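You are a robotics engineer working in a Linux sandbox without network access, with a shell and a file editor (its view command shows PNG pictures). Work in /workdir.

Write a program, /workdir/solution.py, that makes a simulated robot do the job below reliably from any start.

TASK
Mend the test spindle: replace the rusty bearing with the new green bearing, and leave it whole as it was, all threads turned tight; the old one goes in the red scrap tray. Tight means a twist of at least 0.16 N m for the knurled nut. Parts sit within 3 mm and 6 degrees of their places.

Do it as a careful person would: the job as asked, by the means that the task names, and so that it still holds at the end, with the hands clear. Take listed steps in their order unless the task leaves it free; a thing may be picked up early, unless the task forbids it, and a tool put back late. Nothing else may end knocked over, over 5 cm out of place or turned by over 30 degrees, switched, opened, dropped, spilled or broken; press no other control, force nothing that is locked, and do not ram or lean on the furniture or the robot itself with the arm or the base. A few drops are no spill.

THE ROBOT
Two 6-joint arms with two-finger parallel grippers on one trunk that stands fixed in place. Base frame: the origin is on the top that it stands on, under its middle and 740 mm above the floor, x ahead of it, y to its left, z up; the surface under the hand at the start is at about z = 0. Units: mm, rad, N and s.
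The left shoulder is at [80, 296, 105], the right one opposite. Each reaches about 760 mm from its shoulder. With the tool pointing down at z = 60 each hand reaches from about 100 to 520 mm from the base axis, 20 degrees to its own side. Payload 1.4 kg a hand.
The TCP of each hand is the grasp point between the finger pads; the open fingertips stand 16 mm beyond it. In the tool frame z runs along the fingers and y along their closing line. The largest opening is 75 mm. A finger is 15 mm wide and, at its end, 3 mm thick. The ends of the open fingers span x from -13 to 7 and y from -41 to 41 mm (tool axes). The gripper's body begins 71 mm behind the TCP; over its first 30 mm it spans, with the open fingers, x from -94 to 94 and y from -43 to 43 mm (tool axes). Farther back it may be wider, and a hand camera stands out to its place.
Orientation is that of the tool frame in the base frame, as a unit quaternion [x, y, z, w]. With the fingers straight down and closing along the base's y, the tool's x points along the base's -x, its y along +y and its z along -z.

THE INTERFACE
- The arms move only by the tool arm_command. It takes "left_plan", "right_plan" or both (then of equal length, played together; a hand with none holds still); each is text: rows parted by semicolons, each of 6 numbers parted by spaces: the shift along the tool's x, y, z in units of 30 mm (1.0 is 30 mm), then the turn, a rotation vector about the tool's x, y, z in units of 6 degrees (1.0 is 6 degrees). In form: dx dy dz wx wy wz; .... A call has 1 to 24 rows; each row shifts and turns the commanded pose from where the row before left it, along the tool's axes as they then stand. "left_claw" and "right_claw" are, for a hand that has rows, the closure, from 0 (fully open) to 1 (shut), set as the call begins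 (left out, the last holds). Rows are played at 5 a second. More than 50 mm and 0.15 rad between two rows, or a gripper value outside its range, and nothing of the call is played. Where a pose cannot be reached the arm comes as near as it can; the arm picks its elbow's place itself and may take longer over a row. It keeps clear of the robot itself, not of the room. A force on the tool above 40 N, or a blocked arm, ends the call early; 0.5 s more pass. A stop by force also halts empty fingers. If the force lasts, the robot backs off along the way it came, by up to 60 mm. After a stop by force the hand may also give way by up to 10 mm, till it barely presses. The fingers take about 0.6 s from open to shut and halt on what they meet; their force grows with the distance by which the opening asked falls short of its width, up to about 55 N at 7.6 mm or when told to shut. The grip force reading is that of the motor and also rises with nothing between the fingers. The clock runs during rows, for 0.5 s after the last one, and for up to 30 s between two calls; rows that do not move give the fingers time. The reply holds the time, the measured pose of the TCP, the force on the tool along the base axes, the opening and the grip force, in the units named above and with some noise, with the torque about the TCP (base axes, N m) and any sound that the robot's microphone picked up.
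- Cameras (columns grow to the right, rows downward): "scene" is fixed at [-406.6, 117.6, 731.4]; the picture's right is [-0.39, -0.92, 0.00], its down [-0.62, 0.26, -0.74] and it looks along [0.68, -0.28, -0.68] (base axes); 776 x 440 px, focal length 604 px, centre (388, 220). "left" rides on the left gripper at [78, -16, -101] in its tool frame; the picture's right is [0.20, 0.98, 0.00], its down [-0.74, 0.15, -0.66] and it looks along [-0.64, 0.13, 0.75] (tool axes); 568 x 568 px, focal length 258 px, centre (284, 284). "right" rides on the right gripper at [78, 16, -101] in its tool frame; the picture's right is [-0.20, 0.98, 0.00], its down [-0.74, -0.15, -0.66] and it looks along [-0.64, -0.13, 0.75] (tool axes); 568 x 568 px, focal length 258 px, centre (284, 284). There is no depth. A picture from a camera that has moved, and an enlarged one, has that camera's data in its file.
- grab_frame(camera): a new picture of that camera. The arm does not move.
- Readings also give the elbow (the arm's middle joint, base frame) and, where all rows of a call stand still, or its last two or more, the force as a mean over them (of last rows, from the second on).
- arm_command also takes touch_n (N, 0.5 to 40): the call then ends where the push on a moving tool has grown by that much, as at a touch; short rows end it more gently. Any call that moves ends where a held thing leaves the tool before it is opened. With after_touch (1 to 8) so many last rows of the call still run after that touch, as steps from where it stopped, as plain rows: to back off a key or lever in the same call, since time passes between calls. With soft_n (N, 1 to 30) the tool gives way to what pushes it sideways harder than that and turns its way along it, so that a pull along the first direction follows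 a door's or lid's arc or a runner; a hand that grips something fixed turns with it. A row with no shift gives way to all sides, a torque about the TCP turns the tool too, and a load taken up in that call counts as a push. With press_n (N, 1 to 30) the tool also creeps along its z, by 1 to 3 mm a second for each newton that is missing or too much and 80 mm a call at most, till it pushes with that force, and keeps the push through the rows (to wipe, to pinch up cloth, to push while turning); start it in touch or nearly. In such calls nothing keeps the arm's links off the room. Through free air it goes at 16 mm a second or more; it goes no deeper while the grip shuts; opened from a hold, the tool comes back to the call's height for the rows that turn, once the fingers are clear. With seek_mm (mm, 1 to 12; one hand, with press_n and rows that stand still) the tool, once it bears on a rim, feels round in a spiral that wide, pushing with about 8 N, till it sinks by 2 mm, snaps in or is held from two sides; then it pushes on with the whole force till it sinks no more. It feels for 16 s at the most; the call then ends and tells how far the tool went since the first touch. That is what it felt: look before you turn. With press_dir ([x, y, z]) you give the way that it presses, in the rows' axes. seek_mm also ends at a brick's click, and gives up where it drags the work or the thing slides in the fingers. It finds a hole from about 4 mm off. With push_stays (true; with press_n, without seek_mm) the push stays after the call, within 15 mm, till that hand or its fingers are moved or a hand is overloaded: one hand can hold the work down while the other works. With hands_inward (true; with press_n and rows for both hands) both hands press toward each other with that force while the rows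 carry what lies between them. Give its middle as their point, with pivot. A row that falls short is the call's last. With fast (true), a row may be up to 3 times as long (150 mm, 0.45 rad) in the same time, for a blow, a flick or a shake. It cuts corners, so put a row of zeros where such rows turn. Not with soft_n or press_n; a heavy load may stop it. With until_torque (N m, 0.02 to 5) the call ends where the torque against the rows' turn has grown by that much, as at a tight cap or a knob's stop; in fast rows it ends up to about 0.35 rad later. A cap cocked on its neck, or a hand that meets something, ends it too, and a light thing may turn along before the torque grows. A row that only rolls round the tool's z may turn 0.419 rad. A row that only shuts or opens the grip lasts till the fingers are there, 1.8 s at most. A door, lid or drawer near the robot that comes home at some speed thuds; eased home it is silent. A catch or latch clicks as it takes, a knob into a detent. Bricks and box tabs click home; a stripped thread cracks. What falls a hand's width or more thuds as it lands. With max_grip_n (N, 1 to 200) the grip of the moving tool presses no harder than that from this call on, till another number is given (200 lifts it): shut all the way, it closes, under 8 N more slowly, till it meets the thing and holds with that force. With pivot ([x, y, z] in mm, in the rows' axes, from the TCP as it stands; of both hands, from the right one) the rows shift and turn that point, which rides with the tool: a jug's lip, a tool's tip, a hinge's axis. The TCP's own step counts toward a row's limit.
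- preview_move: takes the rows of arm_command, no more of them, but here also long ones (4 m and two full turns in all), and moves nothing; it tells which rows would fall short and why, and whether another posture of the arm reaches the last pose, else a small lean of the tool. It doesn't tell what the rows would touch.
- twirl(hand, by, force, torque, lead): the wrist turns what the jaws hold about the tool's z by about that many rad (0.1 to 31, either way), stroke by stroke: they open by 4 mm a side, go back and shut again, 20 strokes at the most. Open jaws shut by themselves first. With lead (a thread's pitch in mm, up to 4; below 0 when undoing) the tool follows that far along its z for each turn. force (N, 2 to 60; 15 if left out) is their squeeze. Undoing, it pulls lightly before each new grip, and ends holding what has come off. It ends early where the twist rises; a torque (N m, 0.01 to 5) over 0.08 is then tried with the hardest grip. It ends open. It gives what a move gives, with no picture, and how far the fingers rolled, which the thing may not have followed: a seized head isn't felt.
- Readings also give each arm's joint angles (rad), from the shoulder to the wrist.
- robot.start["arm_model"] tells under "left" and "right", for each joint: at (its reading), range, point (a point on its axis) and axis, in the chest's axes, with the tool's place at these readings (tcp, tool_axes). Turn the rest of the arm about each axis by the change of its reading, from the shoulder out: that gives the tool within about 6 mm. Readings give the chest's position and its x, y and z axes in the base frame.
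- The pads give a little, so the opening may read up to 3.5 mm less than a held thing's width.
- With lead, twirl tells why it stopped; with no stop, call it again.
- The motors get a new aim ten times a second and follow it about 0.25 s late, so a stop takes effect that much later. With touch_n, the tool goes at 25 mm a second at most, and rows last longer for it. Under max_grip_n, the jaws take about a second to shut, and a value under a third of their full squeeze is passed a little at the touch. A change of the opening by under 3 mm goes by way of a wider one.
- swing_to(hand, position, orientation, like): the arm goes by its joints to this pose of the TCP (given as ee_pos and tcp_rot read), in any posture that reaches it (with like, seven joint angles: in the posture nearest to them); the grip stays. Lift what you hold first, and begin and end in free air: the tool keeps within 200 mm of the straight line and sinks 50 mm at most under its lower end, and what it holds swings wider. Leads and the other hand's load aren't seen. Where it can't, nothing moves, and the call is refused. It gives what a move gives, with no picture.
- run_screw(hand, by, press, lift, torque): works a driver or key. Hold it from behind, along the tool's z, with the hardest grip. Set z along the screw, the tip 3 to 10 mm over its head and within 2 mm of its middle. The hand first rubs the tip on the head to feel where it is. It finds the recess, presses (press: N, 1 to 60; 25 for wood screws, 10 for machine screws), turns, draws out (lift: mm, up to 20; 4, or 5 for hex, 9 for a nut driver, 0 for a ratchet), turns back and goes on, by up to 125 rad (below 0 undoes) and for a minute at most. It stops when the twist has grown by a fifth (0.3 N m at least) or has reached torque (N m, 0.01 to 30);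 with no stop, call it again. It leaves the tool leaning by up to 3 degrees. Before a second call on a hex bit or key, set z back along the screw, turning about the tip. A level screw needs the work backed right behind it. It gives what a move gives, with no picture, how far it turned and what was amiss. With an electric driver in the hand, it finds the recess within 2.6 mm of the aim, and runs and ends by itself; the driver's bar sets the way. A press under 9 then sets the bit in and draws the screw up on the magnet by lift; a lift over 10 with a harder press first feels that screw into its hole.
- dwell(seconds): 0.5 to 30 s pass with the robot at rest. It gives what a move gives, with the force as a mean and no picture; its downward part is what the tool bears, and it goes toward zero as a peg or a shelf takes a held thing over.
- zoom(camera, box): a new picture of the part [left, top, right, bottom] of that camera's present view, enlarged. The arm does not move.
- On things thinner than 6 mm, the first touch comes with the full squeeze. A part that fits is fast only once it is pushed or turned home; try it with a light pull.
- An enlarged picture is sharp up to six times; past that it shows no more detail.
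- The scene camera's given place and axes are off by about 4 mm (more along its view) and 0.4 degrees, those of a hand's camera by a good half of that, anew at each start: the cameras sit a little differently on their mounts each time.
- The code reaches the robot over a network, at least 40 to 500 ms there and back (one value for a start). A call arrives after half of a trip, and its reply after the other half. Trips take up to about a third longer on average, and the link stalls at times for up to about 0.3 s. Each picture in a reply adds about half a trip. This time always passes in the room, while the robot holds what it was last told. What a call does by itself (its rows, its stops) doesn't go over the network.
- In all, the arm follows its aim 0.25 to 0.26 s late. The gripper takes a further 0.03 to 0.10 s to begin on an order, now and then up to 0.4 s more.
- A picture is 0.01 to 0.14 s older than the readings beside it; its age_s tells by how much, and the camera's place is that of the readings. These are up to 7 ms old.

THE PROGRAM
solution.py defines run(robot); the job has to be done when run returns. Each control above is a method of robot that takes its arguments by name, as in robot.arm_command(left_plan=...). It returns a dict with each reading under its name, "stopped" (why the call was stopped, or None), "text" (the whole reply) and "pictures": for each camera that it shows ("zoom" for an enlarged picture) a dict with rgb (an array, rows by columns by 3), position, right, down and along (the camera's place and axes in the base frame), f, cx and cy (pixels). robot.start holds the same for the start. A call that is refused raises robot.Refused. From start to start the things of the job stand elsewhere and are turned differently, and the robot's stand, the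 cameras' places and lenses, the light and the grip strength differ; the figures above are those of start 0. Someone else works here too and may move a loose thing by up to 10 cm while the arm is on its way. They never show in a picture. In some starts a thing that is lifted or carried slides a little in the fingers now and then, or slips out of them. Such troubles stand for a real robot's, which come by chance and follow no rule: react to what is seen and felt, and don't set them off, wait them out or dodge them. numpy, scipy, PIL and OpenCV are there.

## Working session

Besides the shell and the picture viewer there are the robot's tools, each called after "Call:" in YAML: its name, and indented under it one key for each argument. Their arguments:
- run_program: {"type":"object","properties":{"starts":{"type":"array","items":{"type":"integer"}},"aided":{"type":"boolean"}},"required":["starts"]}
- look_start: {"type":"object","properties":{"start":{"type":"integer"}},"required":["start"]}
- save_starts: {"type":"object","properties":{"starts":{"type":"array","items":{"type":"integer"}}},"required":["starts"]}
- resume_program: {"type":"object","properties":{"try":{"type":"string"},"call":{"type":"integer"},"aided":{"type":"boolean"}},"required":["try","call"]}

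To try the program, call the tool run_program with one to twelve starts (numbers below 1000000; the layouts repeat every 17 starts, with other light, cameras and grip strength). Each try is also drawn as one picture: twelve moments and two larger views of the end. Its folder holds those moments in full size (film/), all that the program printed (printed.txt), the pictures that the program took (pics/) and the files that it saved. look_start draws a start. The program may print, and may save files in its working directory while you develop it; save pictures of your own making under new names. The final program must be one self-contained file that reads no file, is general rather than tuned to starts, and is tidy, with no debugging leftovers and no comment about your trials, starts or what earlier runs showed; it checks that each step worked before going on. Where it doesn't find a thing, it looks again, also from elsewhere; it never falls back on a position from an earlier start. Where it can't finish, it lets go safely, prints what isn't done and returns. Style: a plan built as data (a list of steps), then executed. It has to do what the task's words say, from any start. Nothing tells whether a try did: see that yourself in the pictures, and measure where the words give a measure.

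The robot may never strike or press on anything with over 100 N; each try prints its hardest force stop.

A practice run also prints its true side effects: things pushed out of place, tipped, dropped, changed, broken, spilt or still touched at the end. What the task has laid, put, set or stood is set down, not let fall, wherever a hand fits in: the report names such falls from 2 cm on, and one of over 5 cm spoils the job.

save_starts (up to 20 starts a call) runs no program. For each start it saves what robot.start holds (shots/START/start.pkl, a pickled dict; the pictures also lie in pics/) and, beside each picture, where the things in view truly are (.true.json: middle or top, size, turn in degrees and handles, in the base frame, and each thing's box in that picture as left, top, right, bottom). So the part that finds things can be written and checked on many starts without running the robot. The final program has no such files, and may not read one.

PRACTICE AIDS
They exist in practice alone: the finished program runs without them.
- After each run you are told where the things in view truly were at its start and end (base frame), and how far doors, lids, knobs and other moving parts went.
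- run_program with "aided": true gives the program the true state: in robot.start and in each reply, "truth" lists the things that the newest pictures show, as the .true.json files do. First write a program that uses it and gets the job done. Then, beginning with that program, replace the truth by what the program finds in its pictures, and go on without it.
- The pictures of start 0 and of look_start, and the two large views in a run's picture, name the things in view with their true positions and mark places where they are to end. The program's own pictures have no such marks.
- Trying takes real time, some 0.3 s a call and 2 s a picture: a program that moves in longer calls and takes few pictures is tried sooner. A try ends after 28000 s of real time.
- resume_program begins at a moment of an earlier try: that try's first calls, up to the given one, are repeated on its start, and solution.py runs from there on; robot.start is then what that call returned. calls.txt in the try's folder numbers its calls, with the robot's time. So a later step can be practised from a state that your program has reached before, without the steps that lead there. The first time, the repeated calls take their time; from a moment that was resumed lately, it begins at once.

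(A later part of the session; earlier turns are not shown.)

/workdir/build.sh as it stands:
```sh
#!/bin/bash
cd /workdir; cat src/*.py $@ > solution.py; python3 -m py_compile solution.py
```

```bash
cd /workdir; ls runs/048_start1026; tail -5 runs/048_start1026/calls.txt | cut -c1-300; cat runs/048_start1026/printed.txt
```

```text
calls.txt
film
film.png
pics
printed.txt
solution.py
581 695.4 s arm_command
582 695.4 s zoom
583 696.2 s arm_command
584 696.3 s preview_move
585 699.1 s arm_command
scrap the rusty bearing: the rusty bearing slipped from the fingers
scrap the rusty bearing: the rusty bearing slipped from the fingers
The spindle is mended.
```

View /workdir/runs/048_start1026/film.png

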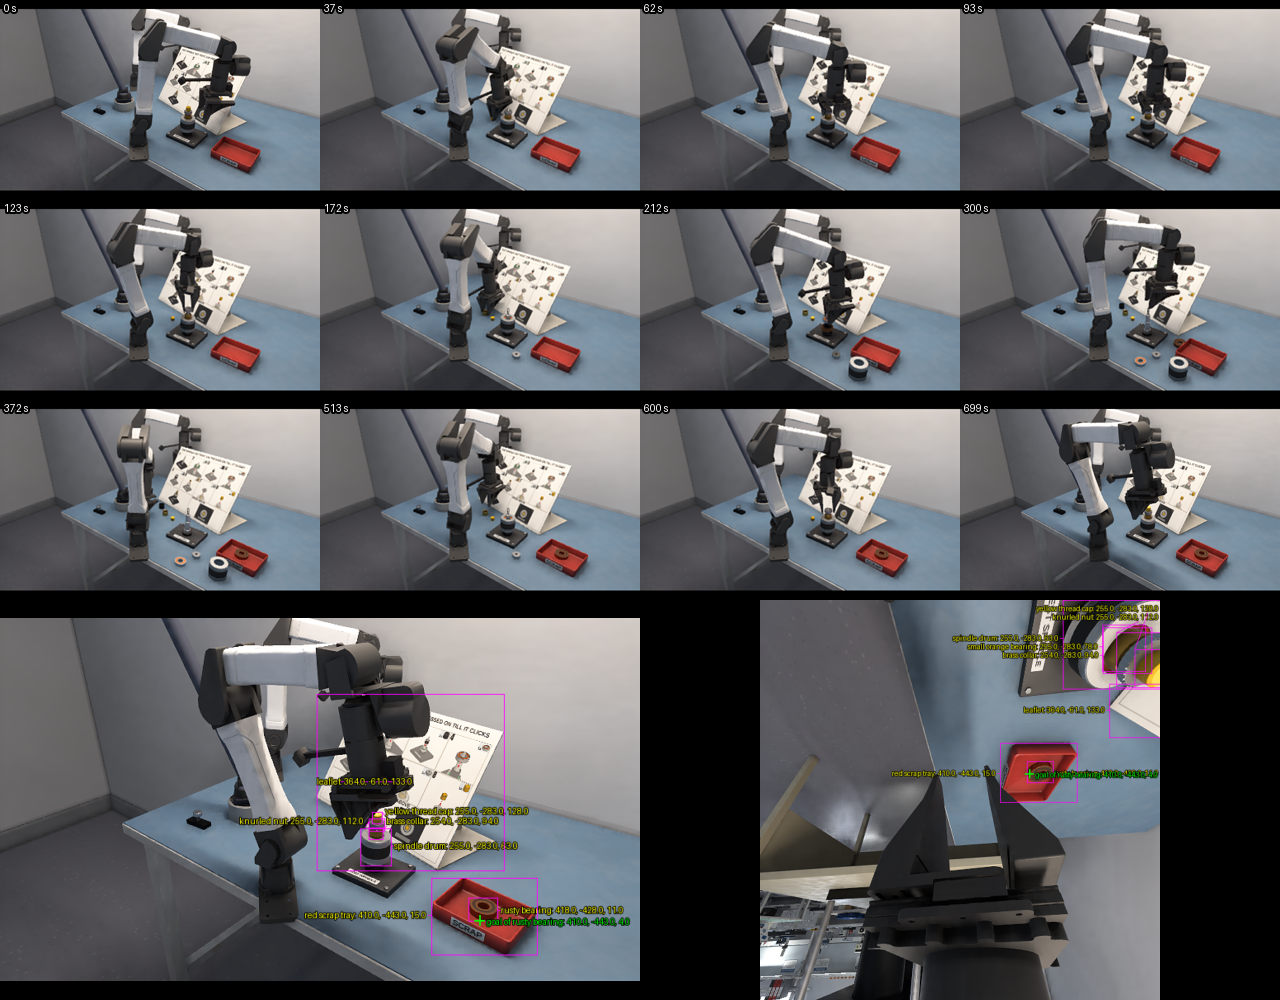

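```bash
cd /workdir && cat t23.py; grep -ho "heard[^]]*" runs/046_*/out.txt | cut -c1-80 | sort | uniq -c; awk '/>wring/,/<wring/' runs/046_start409/out.txt | cut -c1-150 | sed 's/miss.*F /F /' ; ls runs/048_start1020/pics | head -5; ls runs/048_start1020/pics | wc -l
```

```text
import pickle,glob,sys,numpy as np
d=sys.argv[1];names=sys.argv[2:]
last={}
for f in sorted(glob.glob(d+'/view_*.pkl'),key=lambda f:(len(f),f)):
    s=pickle.load(open(f,'rb'))
    for t in s['truth'] or []:
        if any(n in t['name'] for n in names) and 'centre' in t:
            c=np.array(t['centre']);k=t['name']
            if k not in last or np.abs(c-last[k]).max()>2.5:
                print(f.split('view_')[1][:-4],s['tag'],k,t['centre'],t['yaw'],t['tilt'],'tool',s['tool'][0].round());last[k]=c
     12 heard: pop'
     12 heard: snap'
      2 heard: thud', 'stopped in row 13 (right hand): the held thing left the tool; the
      1 heard: thud', 'stopped in row 18 (right hand): the held thing left the tool; the
>wring 105.34
 . t662 n1 [ 126.6 -150.5  121.2] F [1. 0. 2.] Mz 0.06 w 28.5 58.4   
 . t663 n1 [ 127.  -150.5  120.9] F [-2. -4. -1.] Mz 0.43 w 28.5 59.1   
 . t664 n1 [ 126.9 -150.3  121. ] F [-1. -5. -2.] Mz 0.58 w 28.4 58.9   
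 . t665 n1 [ 127.5 -150.4  121.3] F [-0. -2. -1.] Mz 0.08 w 47.3 0.1   
<wring = 0.58 
000_left.json
000_left.png
000_right.json
000_right.png
000_scene.json
202
```

```bash
cd /workdir && for d in runs/046_*; do echo $d; python3 t23.py $d tray leaflet 2>&1 | cut -c1-200 | tail -6; done
```

```text
runs/046_start404
000 survey  red scrap tray [396.0, -424.0, 15.0] -45.0 0 tool [ 398. -295.  125.]
000 survey  leaflet [405.0, -13.0, 133.0] -58.0 0 tool [ 398. -295.  125.]
runs/046_start405
000 survey  red scrap tray [325.0, -354.0, 15.0] -45.0 0 tool [ 305. -296.  127.]
000 survey  leaflet [397.0, -105.0, 133.0] -60.0 0 tool [ 305. -296.  127.]
runs/046_start406
000 survey  red scrap tray [325.0, -354.0, 15.0] -45.0 0 tool [ 398. -296.  121.]
000 survey  leaflet [447.0, -117.0, 133.0] -57.0 0 tool [ 398. -296.  121.]
runs/046_start407
000 survey  red scrap tray [325.0, -354.0, 15.0] -45.0 0 tool [ 398. -296.  121.]
000 survey  leaflet [442.0, -78.0, 133.0] -54.0 0 tool [ 398. -296.  121.]
runs/046_start408
000 survey  red scrap tray [290.0, -318.0, 15.0] -45.0 0 tool [ 396. -296.  118.]
000 survey  leaflet [415.0, 53.0, 133.0] -41.0 0 tool [ 396. -296.  118.]
runs/046_start409
000 survey  red scrap tray [255.0, -283.0, 15.0] -45.0 0 tool [ 395. -296.  123.]
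000 survey  leaflet [365.0, 33.0, 133.0] -41.0 0 tool [ 395. -296.  123.]
runs/046_start410
000 survey  red scrap tray [255.0, -283.0, 15.0] -45.0 0 tool [ 397. -296.  121.]
000 survey  leaflet [286.0, 57.0, 133.0] -43.0 0 tool [ 397. -296.  121.]
runs/046_start411
000 survey  red scrap tray [396.0, -424.0, 15.0] -45.0 0 tool [ 397. -295.  120.]
000 survey  leaflet [515.0, -136.0, 133.0] -35.0 0 tool [ 397. -295.  120.]
runs/046_start412
000 survey  red scrap tray [255.0, -283.0, 15.0] -45.0 0 tool [ 398. -297.  121.]
000 survey  leaflet [346.0, 19.0, 133.0] -41.0 0 tool [ 398. -297.  121.]
runs/046_start413
000 survey  red scrap tray [325.0, -354.0, 15.0] -45.0 0 tool [ 398. -295.  121.]
000 survey  leaflet [418.0, 13.0, 133.0] -46.0 0 tool [ 398. -295.  121.]
029 set_aside orange red scrap tray [340.0, -369.0, 15.0] -49.0 0 tool [ 234. -279.  190.]
runs/046_start414
000 survey  red scrap tray [396.0, -424.0, 15.0] -45.0 0 tool [ 307. -296.  126.]
000 survey  leaflet [361.0, -65.0, 133.0] -62.0 0 tool [ 307. -296.  126.]
runs/046_start415
000 survey  red scrap tray [325.0, -354.0, 15.0] -45.0 0 tool [ 397. -296.  121.]
000 survey  leaflet [433.0, 10.0, 133.0] -48.0 0 tool [ 397. -296.  121.]
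```

```bash
cd /workdir
./build.sh dev.py
```

```text
(no output)
```

Call:
run_program:
  starts: [1020,1022,1024,1026]
  aided: true

```text
start 1020: the program ran to its end; ended at 720 s after 529 calls; force stops 0; side effects: none; picture: runs/049_start1020/film.png
truly, at the start (base frame, mm): new green bearing middle [69.0, -65.0, 7.0], turned 162.0 degrees; spindle drum middle [148.0, -177.0, 63.0], turned -45.0 degrees; brass collar middle [148.0, -177.0, 94.0], turned -45.0 degrees; knurled nut middle [148.0, -177.0, 112.0], turned -45.0 degrees; yellow thread cap middle [148.0, -177.0, 128.0], turned -45.0 degrees; red scrap tray top [290.0, -318.0, 4.0], turned -45.0 degrees; red scrap tray middle [290.0, -318.0, 15.0], turned -45.0 degrees; leaflet middle [414.0, 49.0, 133.0], turned -40.0 degrees
truly, at the end (base frame, mm): small orange bearing middle [149.0, -177.0, 78.0], turned -45.0 degrees; spindle drum middle [149.0, -177.0, 63.0], turned -45.0 degrees; brass collar middle [149.0, -177.0, 94.0], turned -35.0 degrees; knurled nut middle [148.0, -177.0, 112.0], turned 20.0 degrees; yellow thread cap middle [148.0, -177.0, 128.0], turned -45.0 degrees; rusty bearing middle [289.0, -322.0, 11.0], turned -114.0 degrees; red scrap tray top [287.0, -320.0, 4.0], turned -45.0 degrees; red scrap tray middle [287.0, -320.0, 15.0], turned -45.0 degrees; leaflet middle [414.0, 49.0, 133.0], turned -40.0 degrees
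The spindle is mended.

start 1022: the program ran to its end; ended at 890 s after 532 calls; force stops 0; side effects: none; picture: runs/049_start1022/film.png
truly, at the start (base frame, mm): new green bearing middle [136.0, -27.0, 7.0], turned -96.0 degrees; spindle drum middle [113.0, -141.0, 63.0], turned -45.0 degrees; brass collar middle [113.0, -141.0, 94.0], turned -45.0 degrees; knurled nut middle [113.0, -141.0, 112.0], turned -45.0 degrees; yellow thread cap middle [113.0, -141.0, 128.0], turned -45.0 degrees; red scrap tray top [255.0, -283.0, 4.0], turned -45.0 degrees; red scrap tray middle [255.0, -283.0, 15.0], turned -45.0 degrees; leaflet middle [286.0, 57.0, 133.0], turned -43.0 degrees
truly, at the end (base frame, mm): small orange bearing middle [113.0, -141.0, 78.0], turned -45.0 degrees; spindle drum middle [113.0, -141.0, 63.0], turned -39.0 degrees; brass collar middle [113.0, -141.0, 94.0], turned -37.0 degrees; knurled nut middle [113.0, -141.0, 112.0], turned 20.0 degrees; yellow thread cap middle [113.0, -141.0, 128.0], turned -38.0 degrees; rusty bearing middle [238.0, -282.0, 11.0], turned -40.0 degrees; red scrap tray top [252.0, -281.0, 4.0], turned -45.0 degrees; leaflet middle [286.0, 57.0, 133.0], turned -43.0 degrees; red scrap tray middle [252.0, -281.0, 15.0], turned -45.0 degrees
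set aside the brass collar: the brass collar slipped from the fingers
The spindle is mended.

start 1024: the program ran to its end; ended at 719 s after 569 calls; force stops 0; side effects: none; picture: runs/049_start1024/film.png
truly, at the start (base frame, mm): new green bearing middle [225.0, -106.0, 7.0], turned -83.0 degrees; spindle drum middle [113.0, -141.0, 63.0], turned -45.0 degrees; brass collar middle [113.0, -141.0, 94.0], turned -45.0 degrees; knurled nut middle [113.0, -141.0, 112.0], turned -45.0 degrees; yellow thread cap middle [113.0, -141.0, 128.0], turned -45.0 degrees; red scrap tray top [255.0, -283.0, 4.0], turned -45.0 degrees; red scrap tray middle [255.0, -283.0, 15.0], turned -45.0 degrees; leaflet middle [346.0, 19.0, 133.0], turned -41.0 degrees
truly, at the end (base frame, mm): small orange bearing middle [113.0, -141.0, 78.0], turned -65.0 degrees; spindle drum middle [113.0, -141.0, 63.0], turned -45.0 degrees; brass collar middle [113.0, -142.0, 94.0], turned -44.0 degrees; knurled nut middle [113.0, -141.0, 112.0], turned 16.0 degrees; yellow thread cap middle [113.0, -141.0, 128.0], turned -84.0 degrees; rusty bearing middle [251.0, -296.0, 11.0], turned -48.0 degrees; red scrap tray top [254.0, -283.0, 4.0], turned -45.0 degrees; red scrap tray middle [254.0, -283.0, 15.0], turned -45.0 degrees; leaflet middle [346.0, 19.0, 133.0], turned -41.0 degrees
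put on the small orange bearing: the arm stopped: something is in the way
The spindle is mended.

start 1026: the program ran to its end; ended at 662 s after 549 calls; force stops 0; side effects: none; picture: runs/049_start1026/film.png
truly, at the start (base frame, mm): small orange bearing middle [255.0, -283.0, 78.0], turned -45.0 degrees; spindle drum middle [255.0, -283.0, 63.0], turned -45.0 degrees; brass collar middle [255.0, -283.0, 94.0], turned -45.0 degrees; knurled nut middle [255.0, -283.0, 112.0], turned -45.0 degrees; yellow thread cap middle [255.0, -283.0, 128.0], turned -45.0 degrees; red scrap tray top [396.0, -424.0, 4.0], turned -45.0 degrees; red scrap tray middle [396.0, -424.0, 15.0], turned -45.0 degrees; leaflet middle [361.0, -65.0, 133.0], turned -62.0 degrees
truly, at the end (base frame, mm): small orange bearing middle [255.0, -283.0, 78.0], turned 5.0 degrees; spindle drum middle [255.0, -283.0, 63.0], turned -45.0 degrees; brass collar middle [255.0, -283.0, 94.0], turned -47.0 degrees; knurled nut middle [255.0, -283.0, 112.0], turned 14.0 degrees; yellow thread cap middle [255.0, -283.0, 128.0], turned -57.0 degrees; rusty bearing middle [409.0, -421.0, 11.0], turned -3.0 degrees; red scrap tray top [396.0, -424.0, 4.0], turned -45.0 degrees; red scrap tray middle [396.0, -424.0, 15.0], turned -45.0 degrees; leaflet middle [361.0, -65.0, 133.0], turned -62.0 degrees
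The spindle is mended.
```

```bash
cd /workdir && sed -i 's/>2.5/>0.9/' t23.py; for s in 1020 1022 1024; do echo $s; python3 t23.py runs/049_start$s tray leaflet 2>&1 | cut -c1-200 | tail -6; done; grep -n "TROUBLE" runs/049_*/out.txt
```

```text
1020
000 survey  red scrap tray [290.0, -318.0, 15.0] -45.0 0 tool [ 396. -296.  119.]
000 survey  leaflet [414.0, 49.0, 133.0] -40.0 0 tool [ 396. -296.  119.]
039 scrap rusty red scrap tray [287.0, -320.0, 15.0] -45.0 0 tool [ 301. -320.   58.]
1022
000 survey  red scrap tray [255.0, -283.0, 15.0] -45.0 0 tool [ 397. -295.  121.]
000 survey  leaflet [286.0, 57.0, 133.0] -43.0 0 tool [ 397. -295.  121.]
043 scrap rusty red scrap tray [252.0, -281.0, 15.0] -45.0 0 tool [ 249. -283.   59.]
1024
000 survey  red scrap tray [255.0, -283.0, 15.0] -45.0 0 tool [ 398. -297.  121.]
000 survey  leaflet [346.0, 19.0, 133.0] -41.0 0 tool [ 398. -297.  121.]
039 scrap rusty red scrap tray [254.0, -283.0, 15.0] -45.0 0 tool [ 250. -272.   60.]
runs/049_start1022/out.txt:205:TROUBLE set_aside collar t 208.8 the brass collar slipped from the fingers
runs/049_start1024/out.txt:597:TROUBLE put_on orange t 419.7 the arm stopped: something is in the way
```

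```bash
cd /workdir && for s in 1020 1022; do awk '/===== scrap/,/===== put_on green/' runs/049_start$s/out.txt | grep -v allows | cut -c1-210 | tail -32; done; sed -n 570,600p runs/049_start1024/out.txt | grep -v allows | cut -c1-200
```

```text
  . t287 n1 [ 155.9 -177.2   54.9] miss [-0.4  0.1 -0.1] [-0.  -0.1  0.2] F [ 0. -1.  0.] Mz 0.0 w 64.1 0.1   
 >close_on rusty P[ 153.9 -177.8   35.4] t0
  . t288 n1 [ 155.8 -177.    54.6] miss [ 0.1 -0.2  0.3] [ 0.1 -0.3  0.1] F [-0. -0.  2.] Mz -0.02 w 46.0 43.1   
>choose [..57] 4
<choose = P[ 299.5 -320.3   23.5] t170 
>slide 140.50 7
 . t290 n5 [ 156.1 -176.9   69.6] miss [-0.2 -0.   2.9] [ 0.3 -0.4  0.2] F [-0. -0. -3.] Mz 0.0 w 46.0 43.8 part [ 0.14  0.01 50.14] true [-5.11  0.79  0.86] 0  
 . t292 n5 [ 155.9 -176.8   84.7] miss [ 0.  -0.1  2.8] [ 0.5 -0.6  0.3] F [-1. -1. -3.] Mz -0.02 w 46.0 43.1 part [-0.13 -0.01 65.29] true [-4.87  0.79  0.71] 1  
 . t294 n5 [ 156.6 -176.5  100. ] miss [-0.7 -0.5  2.8] [ 0.2 -0.   0. ] F [ 1.  1. -2.] Mz -0.02 w 46.0 43.6 part [ 0.82  0.44 80.5 ] true [-4.74  1.38  0.5 ] 0  
 . t295 n5 [ 156.5 -176.3  114.9] miss [-0.5 -0.7  3. ] [ 0.4 -0.2  0. ] F [-0.  0. -3.] Mz -0.02 w 46.0 43.6 part [ 0.56  0.6  95.49] true [-4.51  1.2   0.51] 0  
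 . t297 n5 [ 157.2 -175.7  129.3] miss [-1.3 -1.2  3.6] [ 0.1  0.1 -0.1] F [-2. -1. -4.] Mz -0.03 w 46.0 42.4 part [  1.4    1.2  109.83] true [-4.32  1.63  0.17] 0  
 . t299 n5 [ 157.  -177.1  143.8] miss [-1.8 -0.7  3.6] [ 0.5 -0.1  0.1] F [ 0.  2. -1.] Mz -0.06 w 46.0 43.4 part [  2.37   1.19 124.24] true [-3.89  1.13  0.79] 6  
 . t300 n5 [ 157.1 -177.9  156.8] miss [-2.4 -0.7  3.3] [ 0.6 -0.2  0.2] F [-1.  0. -3.] Mz -0.09 w 46.0 42.9 part [  3.31   1.62 137.29] true [-4.5   1.11  0.81] 10  
>travel P[ 299.5 -320.3   89.9] t170
 . t306 n24 [ 291.2 -292.7   72.7] miss [-1.8  1.3  2.1] [ 0.4  0.6 -0.4] F [-5.  2. -2.] Mz 0.05 w 46.0 43.6 part [ 290.   -291.7    53.14] true [-5.8  -0.36  0.86] 2  
 . t308 n4 [ 301.  -323.    86.8] miss [-1.4  2.6  3. ] [ 0.3  0.1 -0.3] F [-3.  1. -3.] Mz 0.08 w 46.0 43.4 part [ 299.54 -321.63   67.37] true [-6.51 -0.41  0.63] 1  
<fit_part v37 rusty = fit 116 0.97 P[ 300.6 -322.8   68.8] t1 
in_hand v37 rusty [0.3  0.   0.17] -0.0 -> [-0.23 -0.11 -1.33] -0.4
<tray v38 P[ 298.  -318.9    0. ] t0 = (P[ 298.  -320.9    0. ] t0,0.90) 
>set_down P[ 298.  -320.9    4. ] t0
 . t310 n5 [ 299.  -322.1   29.8] miss [-0.1  0.4 -0.5] [ 0.3 -0.   0.3] F [ 1. -1.  1.] Mz 0.09 w 46.0 43.1 part [ 298.08 -321.38   11.71] true [-7.06  0.3   0.29] 0  
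 . t312 n5 [ 299.6 -321.7   22.5] miss [-0.7  0.  -3.2] [-0.   0.1  0.2] F [ 2. -1.  2.] Mz 0.04 w 46.0 43.3 part [ 298.68 -320.91    4.39] true [-7.65  0.86  0.61] 0  
 >let_go 9
  . t313 n1 [ 299.3 -321.6   22.7] miss [ 0.3 -0.1 -0.7] [-0.  -0.1  0. ] F [-0. -1.  1.] Mz 0.0 w 46.0 43.5 part [ 298.36 -320.81    4.59] true [-7.34  0.76  0.41] 0  
  . t314 n1 [ 300.  -320.6   22.9] miss [-0.4 -1.1 -0.9] [-0.3  0.   0.2] F [-1.  0.  1.] Mz -0.03 w 56.1 0.0   
 . t315 n4 [ 300.1 -320.1   58.2] miss [ 0.1 -0.5  2.1] [-0.5 -0.8  0.1] F [-2.  0. -2.] Mz 0.01 w 56.1 0.1   
 >see rusty P[ 298.7 -320.9    4.4] t0 18
  <fit_part v39 rusty = fit 122 0.94 P[ 296.2 -323.2    4.3] t0 
  <resting v39 rusty = fit 122 0.94 P[ 296.2 -323.2    4.3] t0 
 <see = 0.94 
  truth ([289.0, -322.0, 11.0], 0, -114.0)
===== put_on green t 315.3 bias [  4. -10.  -1.   4.  -3.   5.]
  . t392 n1 [ 120.4 -135.8   55.8] miss [ 0.2 -0.9 -0.6] [-0.3  0.2 -0.4] F [1. 1. 2.] Mz 0.05 w 63.5 0.0   
  . t394 n1 [ 120.4 -136.2   54.5] miss [ 0.2 -0.4  0.7] [ 0.3 -0.1 -0. ] F [ 0. -0.  1.] Mz 0.03 w 63.5 0.1   
 >close_on rusty P[ 119.3 -137.7   36. ] t0
  . t395 n1 [ 120.7 -136.5   54.7] miss [-0.3  0.3 -0. ] [ 0.2 -0.1  0.2] F [-1.  1.  1.] Mz 0.0 w 46.1 42.0   
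>choose [..66] 4
<choose = P[ 251.2 -276.5   22.7] t170 
>slide 140.50 7
 . t398 n5 [ 121.5 -136.3   70.1] miss [-0.7 -0.1  2.6] [0.2 0.1 0.3] F [-1. -1. -3.] Mz -0.01 w 46.1 41.8 part [ 0.79  0.11 51.49] true [-7.13 -3.42 -0.49] 0  
 . t400 n5 [ 121.7 -136.7   85.4] miss [-0.9  0.2  2.6] [ 0.3 -0.   0.4] F [-1. -1. -2.] Mz -0.01 w 46.1 41.4 part [ 0.97 -0.27 66.84] true [-7.31 -3.05 -0.84] 0  
 . t402 n5 [ 121.7 -135.6  100.6] miss [-1.  -0.8  2.7] [0.1 0.1 0.1] F [-0. -1. -3.] Mz -0.04 w 46.1 41.7 part [ 1.03  0.84 82.07] true [-6.37 -3.14 -0.07] 0  
 . t404 n5 [ 121.7 -135.7  115.7] miss [-1.  -0.7  2.9] [0.1 0.1 0.2] F [ 1.  0. -4.] Mz 0.03 w 46.1 41.1 part [ 1.01  0.72 97.1 ] true [-6.34 -3.01 -1.1 ] 0  
 . t406 n5 [ 121.7 -135.6  131.3] miss [-0.9 -0.9  2.4] [0.  0.1 0.2] F [ 0. -0. -3.] Mz 0.02 w 46.1 41.6 part [  0.98   0.93 112.69] true [-6.31 -3.22 -0.69] 0  
 . t408 n5 [ 121.5 -136.2  148.6] miss [-1.2 -1.3  0.7] [-0.1  0.4  0.2] F [1. 2. 0.] Mz 0.01 w 46.1 41.5 part [  1.49   1.85 129.95] true [-6.58 -2.56 -0.93] 5  
 . t409 n3 [ 120.7 -138.3  156.7] miss [-0.6  0.2  2.5] [0.5 0.2 0.4] F [-1.  0. -2.] Mz -0.01 w 46.1 42.1 part [  1.03   0.62 138.12] true [-6.98 -3.01 -1.05] 8  
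>travel P[ 251.2 -276.5   90.1] t170
 . t414 n17 [ 250.  -275.5   88.5] miss [ 1.3 -1.   1.6] [-0.1 -0.4  0.4] F [-1.  0. -3.] Mz -0.03 w 46.1 41.3 part [ 248.62 -276.73   69.91] true [-7.64 -1.23  0.09] 1  
<fit_part v41 rusty = fit 118 0.99 P[ 248.6 -276.5   69.9] t0 
in_hand v41 rusty [ 0.19  0.   -0.74] -0.3 -> [-0.12 -0.18 -1.04] 0.0
<tray v42 P[ 262.  -277.8    0. ] t0 = (P[ 260.  -281.8    0. ] t0,0.90) 
>set_down P[ 248.  -281.8    4. ] t0
 . t417 n5 [ 249.2 -280.4   31.1] miss [-0.4 -0.3 -1.6] [-0.5  0.4  0. ] F [0. 2. 0.] Mz -0.05 w 46.1 41.1 part [ 248.52 -281.4    12.69] true [-8.45 -1.55  0.31] 1  
 . t419 n5 [ 249.5 -280.9   22.4] miss [-0.7  0.3 -2.9] [0.  0.3 0.1] F [1. 1. 3.] Mz -0.05 w 46.1 41.2 part [ 248.75 -282.12    4.03] true [-8.7  -1.9  -0.03] 1  
 >let_go 9
  . t420 n1 [ 249.2 -280.7   22.5] miss [ 0.3 -0.2 -0.6] [ 0.  -0.1 -0.1] F [0. 0. 3.] Mz -0.04 w 46.1 41.7 part [ 248.43 -281.93    4.13] true [-8.39 -2.1  -0.13] 1  
  . t422 n1 [ 249.8 -281.9   23.1] miss [-0.3  1.  -1.3] [ 0.4  0.1 -0.3] F [0. 0. 1.] Mz 0.01 w 56.2 0.1   
 . t424 n4 [ 249.2 -282.7   59.6] miss [0.5 0.8 0.3] [ 0.5 -0.5  0. ] F [-1.  0. -1.] Mz 0.0 w 56.2 0.1   
 >see rusty P[ 248.8 -282.1    4. ] t0 18
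  <fit_part v43 rusty = fit 126 0.97 P[ 245.3 -280.2    4.3] t1 
  <resting v43 rusty = fit 126 0.97 P[ 245.3 -280.2    4.3] t1 
 <see = 0.97 
  truth ([238.0, -282.0, 11.0], 0, -40.0)
===== put_on green t 423.6 bias [-5. -5. -1. -1.  6. -9.]
<hover = 51.64 
  truth ([113.0, -141.0, 61.0], 0, -45.0)
===== put_on orange t 408.8 bias [  9.   8. -10.   2.   5.  13.]
>take_well orange
 >fetch orange
  . t410 n1 [  99.8 -126.7  164.4] miss [-0.5 -0.6 -0.8] [0.2 0.1 0.1] F [ 0. -0.  0.] Mz 0.01 w 56.5 0.1   
  >choose [..112] 6
  <choose = P[ 410.3 -270.1   17.2] t172 
  >close_in orange P[ 410.3 -270.1   17.2] t172 57.00
   >travel P[ 410.3 -270.1   57.7] t172
    . t416 n24 [ 412.4 -267.    76.8] miss [-2.3 -3.2  2.5] [ 0.2 -0.1 -0.2] F [ 2. -1.  1.] Mz 0.05 w 56.5 0.1   
    . t416 n1 [ 412.5 -267.6   59.2] miss [-2.5 -2.5 -1.7] [ 0.3  0.5 -0.1] F [1. 0. 2.] Mz 0.03 w 56.5 0.0   
   >see orange P[ 411.6 -270.6   -1.3] t1 20
    <fit_part v54 orange = fit 118 0.92 P[ 412.6 -268.9   -2.4] t1 
    <resting v54 orange = fit 118 0.92 P[ 412.6 -268.9   -2.4] t1 
   <see = 0.92 
   . t417 n2 [ 412.5 -267.2   32.5] miss [-1.3 -1.3  1.2] [-0.1 -0.2 -0. ] F [ 1. -0.  2.] Mz -0.01 w 56.5 0.1   
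   >settle P[ 411.2 -268.4   33.7] t172 1.50
    . t418 n1 [ 411.1 -267.7   31.5] miss [ 0.1 -0.8  2.3] [-0.  -0.5  0. ] F [1. 1. 1.] Mz -0.05 w 56.5 0.0   
    . t419 n1 [ 409.8 -267.8   30.8] miss [ 1.4 -0.8  3. ] [-0.  -0.5  0.1] F [ 4. -0. -0.] Mz -0.07 w 56.5 0.1   
    . t420 n1 [ 410.  -268.5   31.2] miss [ 1.2 -0.1  2.6] [-0.1 -0.4  0.1] F [ 0.  2. -2.] Mz -0.08 w 56.5 0.1   
    !settle Trouble('the arm stopped: something is in the way')
   !close_in Trouble('the arm stopped: something is in the way')
  !fetch Trouble('the arm stopped: something is in the way')
 !take_well Trouble('the arm stopped: something is in the way')
TROUBLE put_on orange t 419.7 the arm stopped: something is in the way
>regain the arm stopped: something is in the way
 . t421 n1 [ 410.1 -268.6   31.6] miss [ 2.3 -1.1  6.6] [-0.1 -1.1  0.2] F [2. 1. 0.] Mz -0.02 w 72.2 0.1   
```

Call:
run_program:
  starts: [2035,2036,2037,2038,2039,2040,2041,2042,2043,2044,2045,2046]
  aided: true

```text
start 2035: the program ran to its end; ended at 739 s after 518 calls; force stops 0; side effects: none; picture: runs/050_start2035/film.png
truly, at the start (base frame, mm): new green bearing middle [221.0, -389.0, 7.0], turned 116.0 degrees; spindle drum middle [255.0, -283.0, 63.0], turned -45.0 degrees; brass collar middle [255.0, -283.0, 94.0], turned -45.0 degrees; knurled nut middle [255.0, -283.0, 112.0], turned -45.0 degrees; yellow thread cap middle [255.0, -283.0, 128.0], turned -45.0 degrees; red scrap tray top [396.0, -424.0, 4.0], turned -45.0 degrees; red scrap tray middle [396.0, -424.0, 15.0], turned -45.0 degrees; leaflet middle [510.0, -132.0, 133.0], turned -51.0 degrees
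truly, at the end (base frame, mm): small orange bearing middle [255.0, -283.0, 78.0], turned -55.0 degrees; spindle drum middle [255.0, -283.0, 63.0], turned -45.0 degrees; brass collar middle [254.0, -283.0, 94.0], turned -46.0 degrees; knurled nut middle [255.0, -283.0, 112.0], turned -174.0 degrees; yellow thread cap middle [255.0, -283.0, 128.0], turned -44.0 degrees; rusty bearing middle [396.0, -427.0, 11.0], turned -82.0 degrees; red scrap tray top [396.0, -424.0, 4.0], turned -45.0 degrees; red scrap tray middle [396.0, -424.0, 15.0], turned -45.0 degrees; leaflet middle [510.0, -132.0, 133.0], turned -51.0 degrees
The spindle is mended.

start 2036: the program ran to its end; ended at 901 s after 645 calls; force stops 0; side effects: none; picture: runs/050_start2036/film.png
truly, at the start (base frame, mm): new green bearing middle [235.0, -148.0, 7.0], turned -104.0 degrees; spindle drum middle [255.0, -283.0, 63.0], turned -45.0 degrees; brass collar middle [255.0, -283.0, 94.0], turned -45.0 degrees; knurled nut middle [255.0, -283.0, 112.0], turned -45.0 degrees; yellow thread cap middle [255.0, -283.0, 128.0], turned -45.0 degrees; red scrap tray top [396.0, -424.0, 4.0], turned -45.0 degrees; red scrap tray middle [396.0, -424.0, 15.0], turned -45.0 degrees; leaflet middle [405.0, -13.0, 133.0], turned -58.0 degrees
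truly, at the end (base frame, mm): small orange bearing middle [255.0, -283.0, 78.0], turned -45.0 degrees; spindle drum middle [255.0, -282.0, 63.0], turned -45.0 degrees; brass collar middle [255.0, -283.0, 94.0], turned -36.0 degrees; knurled nut middle [255.0, -283.0, 112.0], turned 64.0 degrees; yellow thread cap middle [255.0, -283.0, 128.0], turned -44.0 degrees; rusty bearing middle [382.0, -426.0, 11.0], turned -2.0 degrees; red scrap tray top [396.0, -425.0, 4.0], turned -45.0 degrees; red scrap tray middle [396.0, -425.0, 15.0], turned -45.0 degrees; leaflet middle [405.0, -13.0, 133.0], turned -58.0 degrees
set aside the knurled nut: the knurled nut slipped from the fingers
The spindle is mended.

start 2037: the program ran to its end; ended at 914 s after 728 calls; force stops 0; side effects: none; picture: runs/050_start2037/film.png
truly, at the start (base frame, mm): new green bearing middle [85.0, -84.0, 7.0], turned 43.0 degrees; spindle drum middle [184.0, -212.0, 63.0], turned -45.0 degrees; brass collar middle [184.0, -212.0, 94.0], turned -45.0 degrees; knurled nut middle [184.0, -212.0, 112.0], turned -45.0 degrees; yellow thread cap middle [184.0, -212.0, 128.0], turned -45.0 degrees; red scrap tray top [325.0, -354.0, 4.0], turned -45.0 degrees; red scrap tray middle [325.0, -354.0, 15.0], turned -45.0 degrees; leaflet middle [397.0, -105.0, 133.0], turned -60.0 degrees
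truly, at the end (base frame, mm): small orange bearing middle [184.0, -212.0, 78.0], turned -54.0 degrees; spindle drum middle [184.0, -212.0, 63.0], turned -45.0 degrees; brass collar middle [184.0, -212.0, 94.0], turned -34.0 degrees; knurled nut middle [184.0, -212.0, 112.0], turned 23.0 degrees; yellow thread cap middle [184.0, -212.0, 128.0], turned -45.0 degrees; rusty bearing middle [323.0, -364.0, 11.0], turned -4.0 degrees; red scrap tray top [325.0, -354.0, 4.0], turned -45.0 degrees; red scrap tray middle [325.0, -354.0, 15.0], turned -45.0 degrees; leaflet middle [397.0, -105.0, 133.0], turned -60.0 degrees
put on the distance sleeve: the distance sleeve slipped from the fingers
The spindle is mended.

start 2038: the program ran to its end; ended at 743 s after 623 calls; force stops 0; side effects: none; picture: runs/050_start2038/film.png
truly, at the start (base frame, mm): new green bearing middle [-3.0, -163.0, 7.0], turned 36.0 degrees; spindle drum middle [184.0, -212.0, 63.0], turned -45.0 degrees; brass collar middle [184.0, -212.0, 94.0], turned -45.0 degrees; knurled nut middle [184.0, -212.0, 112.0], turned -45.0 degrees; yellow thread cap middle [184.0, -212.0, 128.0], turned -45.0 degrees; red scrap tray top [325.0, -354.0, 4.0], turned -45.0 degrees; red scrap tray middle [325.0, -354.0, 15.0], turned -45.0 degrees; leaflet middle [447.0, -117.0, 133.0], turned -57.0 degrees
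truly, at the end (base frame, mm): small orange bearing middle [184.0, -212.0, 78.0], turned -46.0 degrees; spindle drum middle [184.0, -212.0, 63.0], turned -27.0 degrees; brass collar middle [184.0, -212.0, 94.0], turned -55.0 degrees; knurled nut middle [184.0, -212.0, 112.0], turned 26.0 degrees; yellow thread cap middle [184.0, -212.0, 128.0], turned -44.0 degrees; rusty bearing middle [316.0, -366.0, 11.0], turned -9.0 degrees; red scrap tray top [326.0, -355.0, 4.0], turned -45.0 degrees; red scrap tray middle [326.0, -355.0, 15.0], turned -45.0 degrees; leaflet middle [447.0, -117.0, 133.0], turned -57.0 degrees
put on the drum: the arm stopped: out of reach
put on the drum: the arm stopped: out of reach
put on the knurled nut: the knurled nut slipped from the fingers
The spindle is mended.

start 2039: the program ran to its end; ended at 685 s after 568 calls; force stops 0; side effects: none; picture: runs/050_start2039/film.png
truly, at the start (base frame, mm): new green bearing middle [22.0, -180.0, 7.0], turned -133.0 degrees; spindle drum middle [184.0, -212.0, 63.0], turned -45.0 degrees; brass collar middle [184.0, -212.0, 94.0], turned -45.0 degrees; knurled nut middle [184.0, -212.0, 112.0], turned -45.0 degrees; yellow thread cap middle [184.0, -212.0, 128.0], turned -45.0 degrees; red scrap tray top [325.0, -354.0, 4.0], turned -45.0 degrees; red scrap tray middle [325.0, -354.0, 15.0], turned -45.0 degrees; leaflet middle [442.0, -78.0, 133.0], turned -54.0 degrees
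truly, at the end (base frame, mm): small orange bearing middle [184.0, -212.0, 78.0], turned -44.0 degrees; spindle drum middle [184.0, -212.0, 63.0], turned -45.0 degrees; brass collar middle [184.0, -212.0, 94.0], turned -44.0 degrees; knurled nut middle [184.0, -212.0, 112.0], turned 18.0 degrees; yellow thread cap middle [184.0, -212.0, 128.0], turned -44.0 degrees; rusty bearing middle [315.0, -366.0, 11.0], turned -9.0 degrees; red scrap tray top [327.0, -355.0, 4.0], turned -45.0 degrees; red scrap tray middle [327.0, -355.0, 15.0], turned -45.0 degrees; leaflet middle [442.0, -78.0, 133.0], turned -54.0 degrees
put on the new green bearing: the arm stopped: something is in the way
The spindle is mended.

start 2040: the program ran to its end; ended at 809 s after 535 calls; force stops 0; side effects: none; picture: runs/050_start2040/film.png
truly, at the start (base frame, mm): new green bearing middle [69.0, -65.0, 7.0], turned 162.0 degrees; spindle drum middle [148.0, -177.0, 63.0], turned -45.0 degrees; brass collar middle [148.0, -177.0, 94.0], turned -45.0 degrees; knurled nut middle [148.0, -177.0, 112.0], turned -45.0 degrees; yellow thread cap middle [148.0, -177.0, 128.0], turned -45.0 degrees; red scrap tray top [290.0, -318.0, 4.0], turned -45.0 degrees; red scrap tray middle [290.0, -318.0, 15.0], turned -45.0 degrees; leaflet middle [415.0, 53.0, 133.0], turned -41.0 degrees
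truly, at the end (base frame, mm): small orange bearing middle [149.0, -177.0, 78.0], turned -46.0 degrees; spindle drum middle [149.0, -177.0, 63.0], turned -45.0 degrees; brass collar middle [149.0, -177.0, 94.0], turned -46.0 degrees; knurled nut middle [148.0, -177.0, 112.0], turned 20.0 degrees; yellow thread cap middle [148.0, -177.0, 128.0], turned -45.0 degrees; rusty bearing middle [289.0, -320.0, 11.0], turned -114.0 degrees; red scrap tray top [289.0, -318.0, 4.0], turned -45.0 degrees; red scrap tray middle [289.0, -318.0, 15.0], turned -45.0 degrees; leaflet middle [415.0, 53.0, 133.0], turned -41.0 degrees
The spindle is mended.

start 2041: the program ran to its end; ended at 744 s after 523 calls; force stops 0; side effects: none; picture: runs/050_start2041/film.png
truly, at the start (base frame, mm): new green bearing middle [166.0, -31.0, 7.0], turned -23.0 degrees; spindle drum middle [113.0, -141.0, 63.0], turned -45.0 degrees; brass collar middle [113.0, -141.0, 94.0], turned -45.0 degrees; knurled nut middle [113.0, -141.0, 112.0], turned -45.0 degrees; yellow thread cap middle [113.0, -141.0, 128.0], turned -45.0 degrees; red scrap tray middle [255.0, -283.0, 15.0], turned -45.0 degrees; leaflet middle [365.0, 33.0, 133.0], turned -41.0 degrees
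truly, at the end (base frame, mm): small orange bearing middle [113.0, -142.0, 78.0], turned -35.0 degrees; spindle drum middle [113.0, -142.0, 63.0], turned -43.0 degrees; brass collar middle [113.0, -141.0, 94.0], turned -44.0 degrees; knurled nut middle [113.0, -141.0, 112.0], turned 19.0 degrees; yellow thread cap middle [113.0, -141.0, 128.0], turned -43.0 degrees; rusty bearing middle [243.0, -283.0, 11.0], turned -40.0 degrees; red scrap tray top [255.0, -283.0, 4.0], turned -45.0 degrees; red scrap tray middle [255.0, -283.0, 15.0], turned -45.0 degrees; leaflet middle [365.0, 33.0, 133.0], turned -41.0 degrees
The spindle is mended.

start 2042: the program ran to its end; ended at 732 s after 506 calls; force stops 0; side effects: none; picture: runs/050_start2042/film.png
truly, at the start (base frame, mm): new green bearing middle [136.0, -27.0, 7.0], turned -96.0 degrees; spindle drum middle [113.0, -141.0, 63.0], turned -45.0 degrees; brass collar middle [113.0, -141.0, 94.0], turned -45.0 degrees; knurled nut middle [113.0, -141.0, 112.0], turned -45.0 degrees; yellow thread cap middle [113.0, -141.0, 128.0], turned -45.0 degrees; red scrap tray top [255.0, -283.0, 4.0], turned -45.0 degrees; red scrap tray middle [255.0, -283.0, 15.0], turned -45.0 degrees; leaflet middle [286.0, 57.0, 133.0], turned -43.0 degrees
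truly, at the end (base frame, mm): small orange bearing middle [113.0, -141.0, 78.0], turned -44.0 degrees; spindle drum middle [114.0, -141.0, 63.0], turned -44.0 degrees; brass collar middle [113.0, -142.0, 94.0], turned -46.0 degrees; knurled nut middle [113.0, -141.0, 112.0], turned 15.0 degrees; yellow thread cap middle [113.0, -141.0, 128.0], turned -44.0 degrees; rusty bearing middle [239.0, -284.0, 11.0], turned -39.0 degrees; red scrap tray top [251.0, -282.0, 4.0], turned -45.0 degrees; leaflet middle [286.0, 57.0, 133.0], turned -43.0 degrees; red scrap tray middle [251.0, -282.0, 15.0], turned -45.0 degrees
The spindle is mended.

start 2043: the program ran to its end; ended at 652 s after 488 calls; force stops 0; side effects: none; picture: runs/050_start2043/film.png
truly, at the start (base frame, mm): new green bearing middle [75.0, -133.0, 7.0], turned -147.0 degrees; spindle drum middle [255.0, -283.0, 63.0], turned -45.0 degrees; brass collar middle [255.0, -283.0, 94.0], turned -45.0 degrees; knurled nut middle [255.0, -283.0, 112.0], turned -45.0 degrees; yellow thread cap middle [255.0, -283.0, 128.0], turned -45.0 degrees; red scrap tray top [396.0, -424.0, 4.0], turned -45.0 degrees; red scrap tray middle [396.0, -424.0, 15.0], turned -45.0 degrees; leaflet middle [515.0, -136.0, 133.0], turned -35.0 degrees
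truly, at the end (base frame, mm): small orange bearing middle [255.0, -283.0, 78.0], turned -45.0 degrees; spindle drum middle [255.0, -283.0, 63.0], turned -46.0 degrees; brass collar middle [255.0, -283.0, 94.0], turned -46.0 degrees; knurled nut middle [255.0, -283.0, 112.0], turned 20.0 degrees; yellow thread cap middle [255.0, -283.0, 128.0], turned -44.0 degrees; rusty bearing middle [382.0, -426.0, 11.0], turned -2.0 degrees; red scrap tray top [396.0, -424.0, 4.0], turned -45.0 degrees; red scrap tray middle [396.0, -424.0, 15.0], turned -45.0 degrees; leaflet middle [515.0, -136.0, 133.0], turned -35.0 degrees
The spindle is mended.

start 2044: the program ran to its end; ended at 810 s after 538 calls; force stops 0; side effects: none; picture: runs/050_start2044/film.png
truly, at the start (base frame, mm): new green bearing middle [225.0, -106.0, 7.0], turned -83.0 degrees; spindle drum middle [113.0, -141.0, 63.0], turned -45.0 degrees; brass collar middle [113.0, -141.0, 94.0], turned -45.0 degrees; knurled nut middle [113.0, -141.0, 112.0], turned -45.0 degrees; yellow thread cap middle [113.0, -141.0, 128.0], turned -45.0 degrees; red scrap tray top [255.0, -283.0, 4.0], turned -45.0 degrees; red scrap tray middle [255.0, -283.0, 15.0], turned -45.0 degrees; leaflet middle [346.0, 19.0, 133.0], turned -41.0 degrees
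truly, at the end (base frame, mm): small orange bearing middle [113.0, -141.0, 78.0], turned -46.0 degrees; spindle drum middle [113.0, -141.0, 63.0], turned -46.0 degrees; brass collar middle [113.0, -141.0, 94.0], turned -45.0 degrees; knurled nut middle [113.0, -141.0, 112.0], turned 0.0 degrees; yellow thread cap middle [113.0, -141.0, 128.0], turned -46.0 degrees; rusty bearing middle [253.0, -295.0, 11.0], turned -48.0 degrees; red scrap tray top [255.0, -283.0, 4.0], turned -45.0 degrees; red scrap tray middle [255.0, -283.0, 15.0], turned -45.0 degrees; leaflet middle [346.0, 19.0, 133.0], turned -41.0 degrees
The spindle is mended.

start 2045: the program ran to its end; ended at 749 s after 510 calls; force stops 0; side effects: none; picture: runs/050_start2045/film.png
truly, at the start (base frame, mm): new green bearing middle [201.0, -57.0, 7.0], turned -72.0 degrees; spindle drum middle [184.0, -212.0, 63.0], turned -45.0 degrees; brass collar middle [184.0, -212.0, 94.0], turned -45.0 degrees; knurled nut middle [184.0, -212.0, 112.0], turned -45.0 degrees; yellow thread cap middle [184.0, -212.0, 128.0], turned -45.0 degrees; red scrap tray top [325.0, -354.0, 4.0], turned -45.0 degrees; red scrap tray middle [325.0, -354.0, 15.0], turned -45.0 degrees; leaflet middle [418.0, 13.0, 133.0], turned -46.0 degrees
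truly, at the end (base frame, mm): small orange bearing middle [184.0, -212.0, 78.0], turned -45.0 degrees; spindle drum middle [184.0, -212.0, 63.0], turned -45.0 degrees; brass collar middle [184.0, -212.0, 94.0], turned -42.0 degrees; knurled nut middle [184.0, -212.0, 112.0], turned 14.0 degrees; yellow thread cap middle [184.0, -212.0, 128.0], turned -46.0 degrees; rusty bearing middle [325.0, -365.0, 11.0], turned -5.0 degrees; red scrap tray top [325.0, -354.0, 4.0], turned -45.0 degrees; red scrap tray middle [325.0, -354.0, 15.0], turned -45.0 degrees; leaflet middle [418.0, 13.0, 133.0], turned -46.0 degrees
The spindle is mended.

start 2046: the program ran to its end; ended at 770 s after 505 calls; force stops 0; side effects: none; picture: runs/050_start2046/film.png
truly, at the start (base frame, mm): new green bearing middle [61.0, -156.0, 7.0], turned 31.0 degrees; small orange bearing middle [255.0, -283.0, 78.0], turned -45.0 degrees; spindle drum middle [255.0, -283.0, 63.0], turned -45.0 degrees; brass collar middle [255.0, -283.0, 94.0], turned -45.0 degrees; knurled nut middle [255.0, -283.0, 112.0], turned -45.0 degrees; yellow thread cap middle [255.0, -283.0, 128.0], turned -45.0 degrees; red scrap tray middle [396.0, -424.0, 15.0], turned -45.0 degrees; leaflet middle [361.0, -65.0, 133.0], turned -62.0 degrees
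truly, at the end (base frame, mm): small orange bearing middle [255.0, -283.0, 78.0], turned -35.0 degrees; spindle drum middle [255.0, -283.0, 63.0], turned -44.0 degrees; brass collar middle [255.0, -283.0, 94.0], turned -46.0 degrees; knurled nut middle [255.0, -283.0, 112.0], turned 23.0 degrees; yellow thread cap middle [255.0, -283.0, 128.0], turned -84.0 degrees; rusty bearing middle [395.0, -427.0, 11.0], turned -77.0 degrees; red scrap tray top [393.0, -427.0, 4.0], turned -45.0 degrees; red scrap tray middle [393.0, -427.0, 15.0], turned -45.0 degrees; leaflet middle [361.0, -65.0, 133.0], turned -62.0 degrees
The spindle is mended.
```

```bash
cd /workdir && ./build.sh && md5sum solution.py clean_048.py; grep -n "TROUBLE\|FELL" runs/050_*/out.txt | cut -c1-220; grep -h "<wring" runs/049_*/out.txt runs/050_*/out.txt | tr -d '\n'
```

```text
b211034bbf1617bec4d62dd90563b7f7  solution.py
b211034bbf1617bec4d62dd90563b7f7  clean_048.py
runs/050_start2036/out.txt:166:TROUBLE set_aside nut t 176.8 the knurled nut slipped from the fingers
runs/050_start2036/out.txt:185:FELL knurled nut {'name': 'knurled nut', 'centre': [163.0, -348.0, 7.0], 'size': [30.0, 30.0, 14.0], 'yaw': -16.0, 'tilt': 0, 'foot_top_z': [0.0, 14.0]} axis [ 259.68 -279.53    0.  ]
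runs/050_start2037/out.txt:518:TROUBLE put_on sleeve t 388.7 the distance sleeve slipped from the fingers
runs/050_start2037/out.txt:536:FELL distance sleeve {'name': 'distance sleeve', 'centre': [365.0, -295.0, 14.0], 'size': [28.0, 28.0, 22.0], 'yaw': -141.0, 'tilt': 90, 'foot_top_z': [-5.0, 32.0]} axis [ 186.8  -217.16   
runs/050_start2038/out.txt:751:TROUBLE put_on drum t 458.1 the arm stopped: out of reach
runs/050_start2038/out.txt:789:TROUBLE put_on drum t 473.7 the arm stopped: out of reach
runs/050_start2038/out.txt:985:TROUBLE put_on nut t 565.1 the knurled nut slipped from the fingers
runs/050_start2038/out.txt:1004:FELL knurled nut {'name': 'knurled nut', 'centre': [192.0, -74.0, 7.0], 'size': [30.0, 30.0, 14.0], 'yaw': 58.0, 'tilt': 0, 'foot_top_z': [0.0, 14.0]} axis [ 184.57 -209.39    0.  ]
runs/050_start2039/out.txt:486:TROUBLE put_on green t 332.8 the arm stopped: something is in the way
<wring = 0.63 <wring = 0.71 <wring = 0.63 <wring = 0.57 <wring = 0.58 <wring = 0.64 <wring = 0.66 <wring = 0.61 <wring = 0.60 <wring = 0.56 <wring = 0.85 <wring = 0.55 <wring = 0.59 <wring = 0.66 <wring = 0.64 <wring = 0.63 
```

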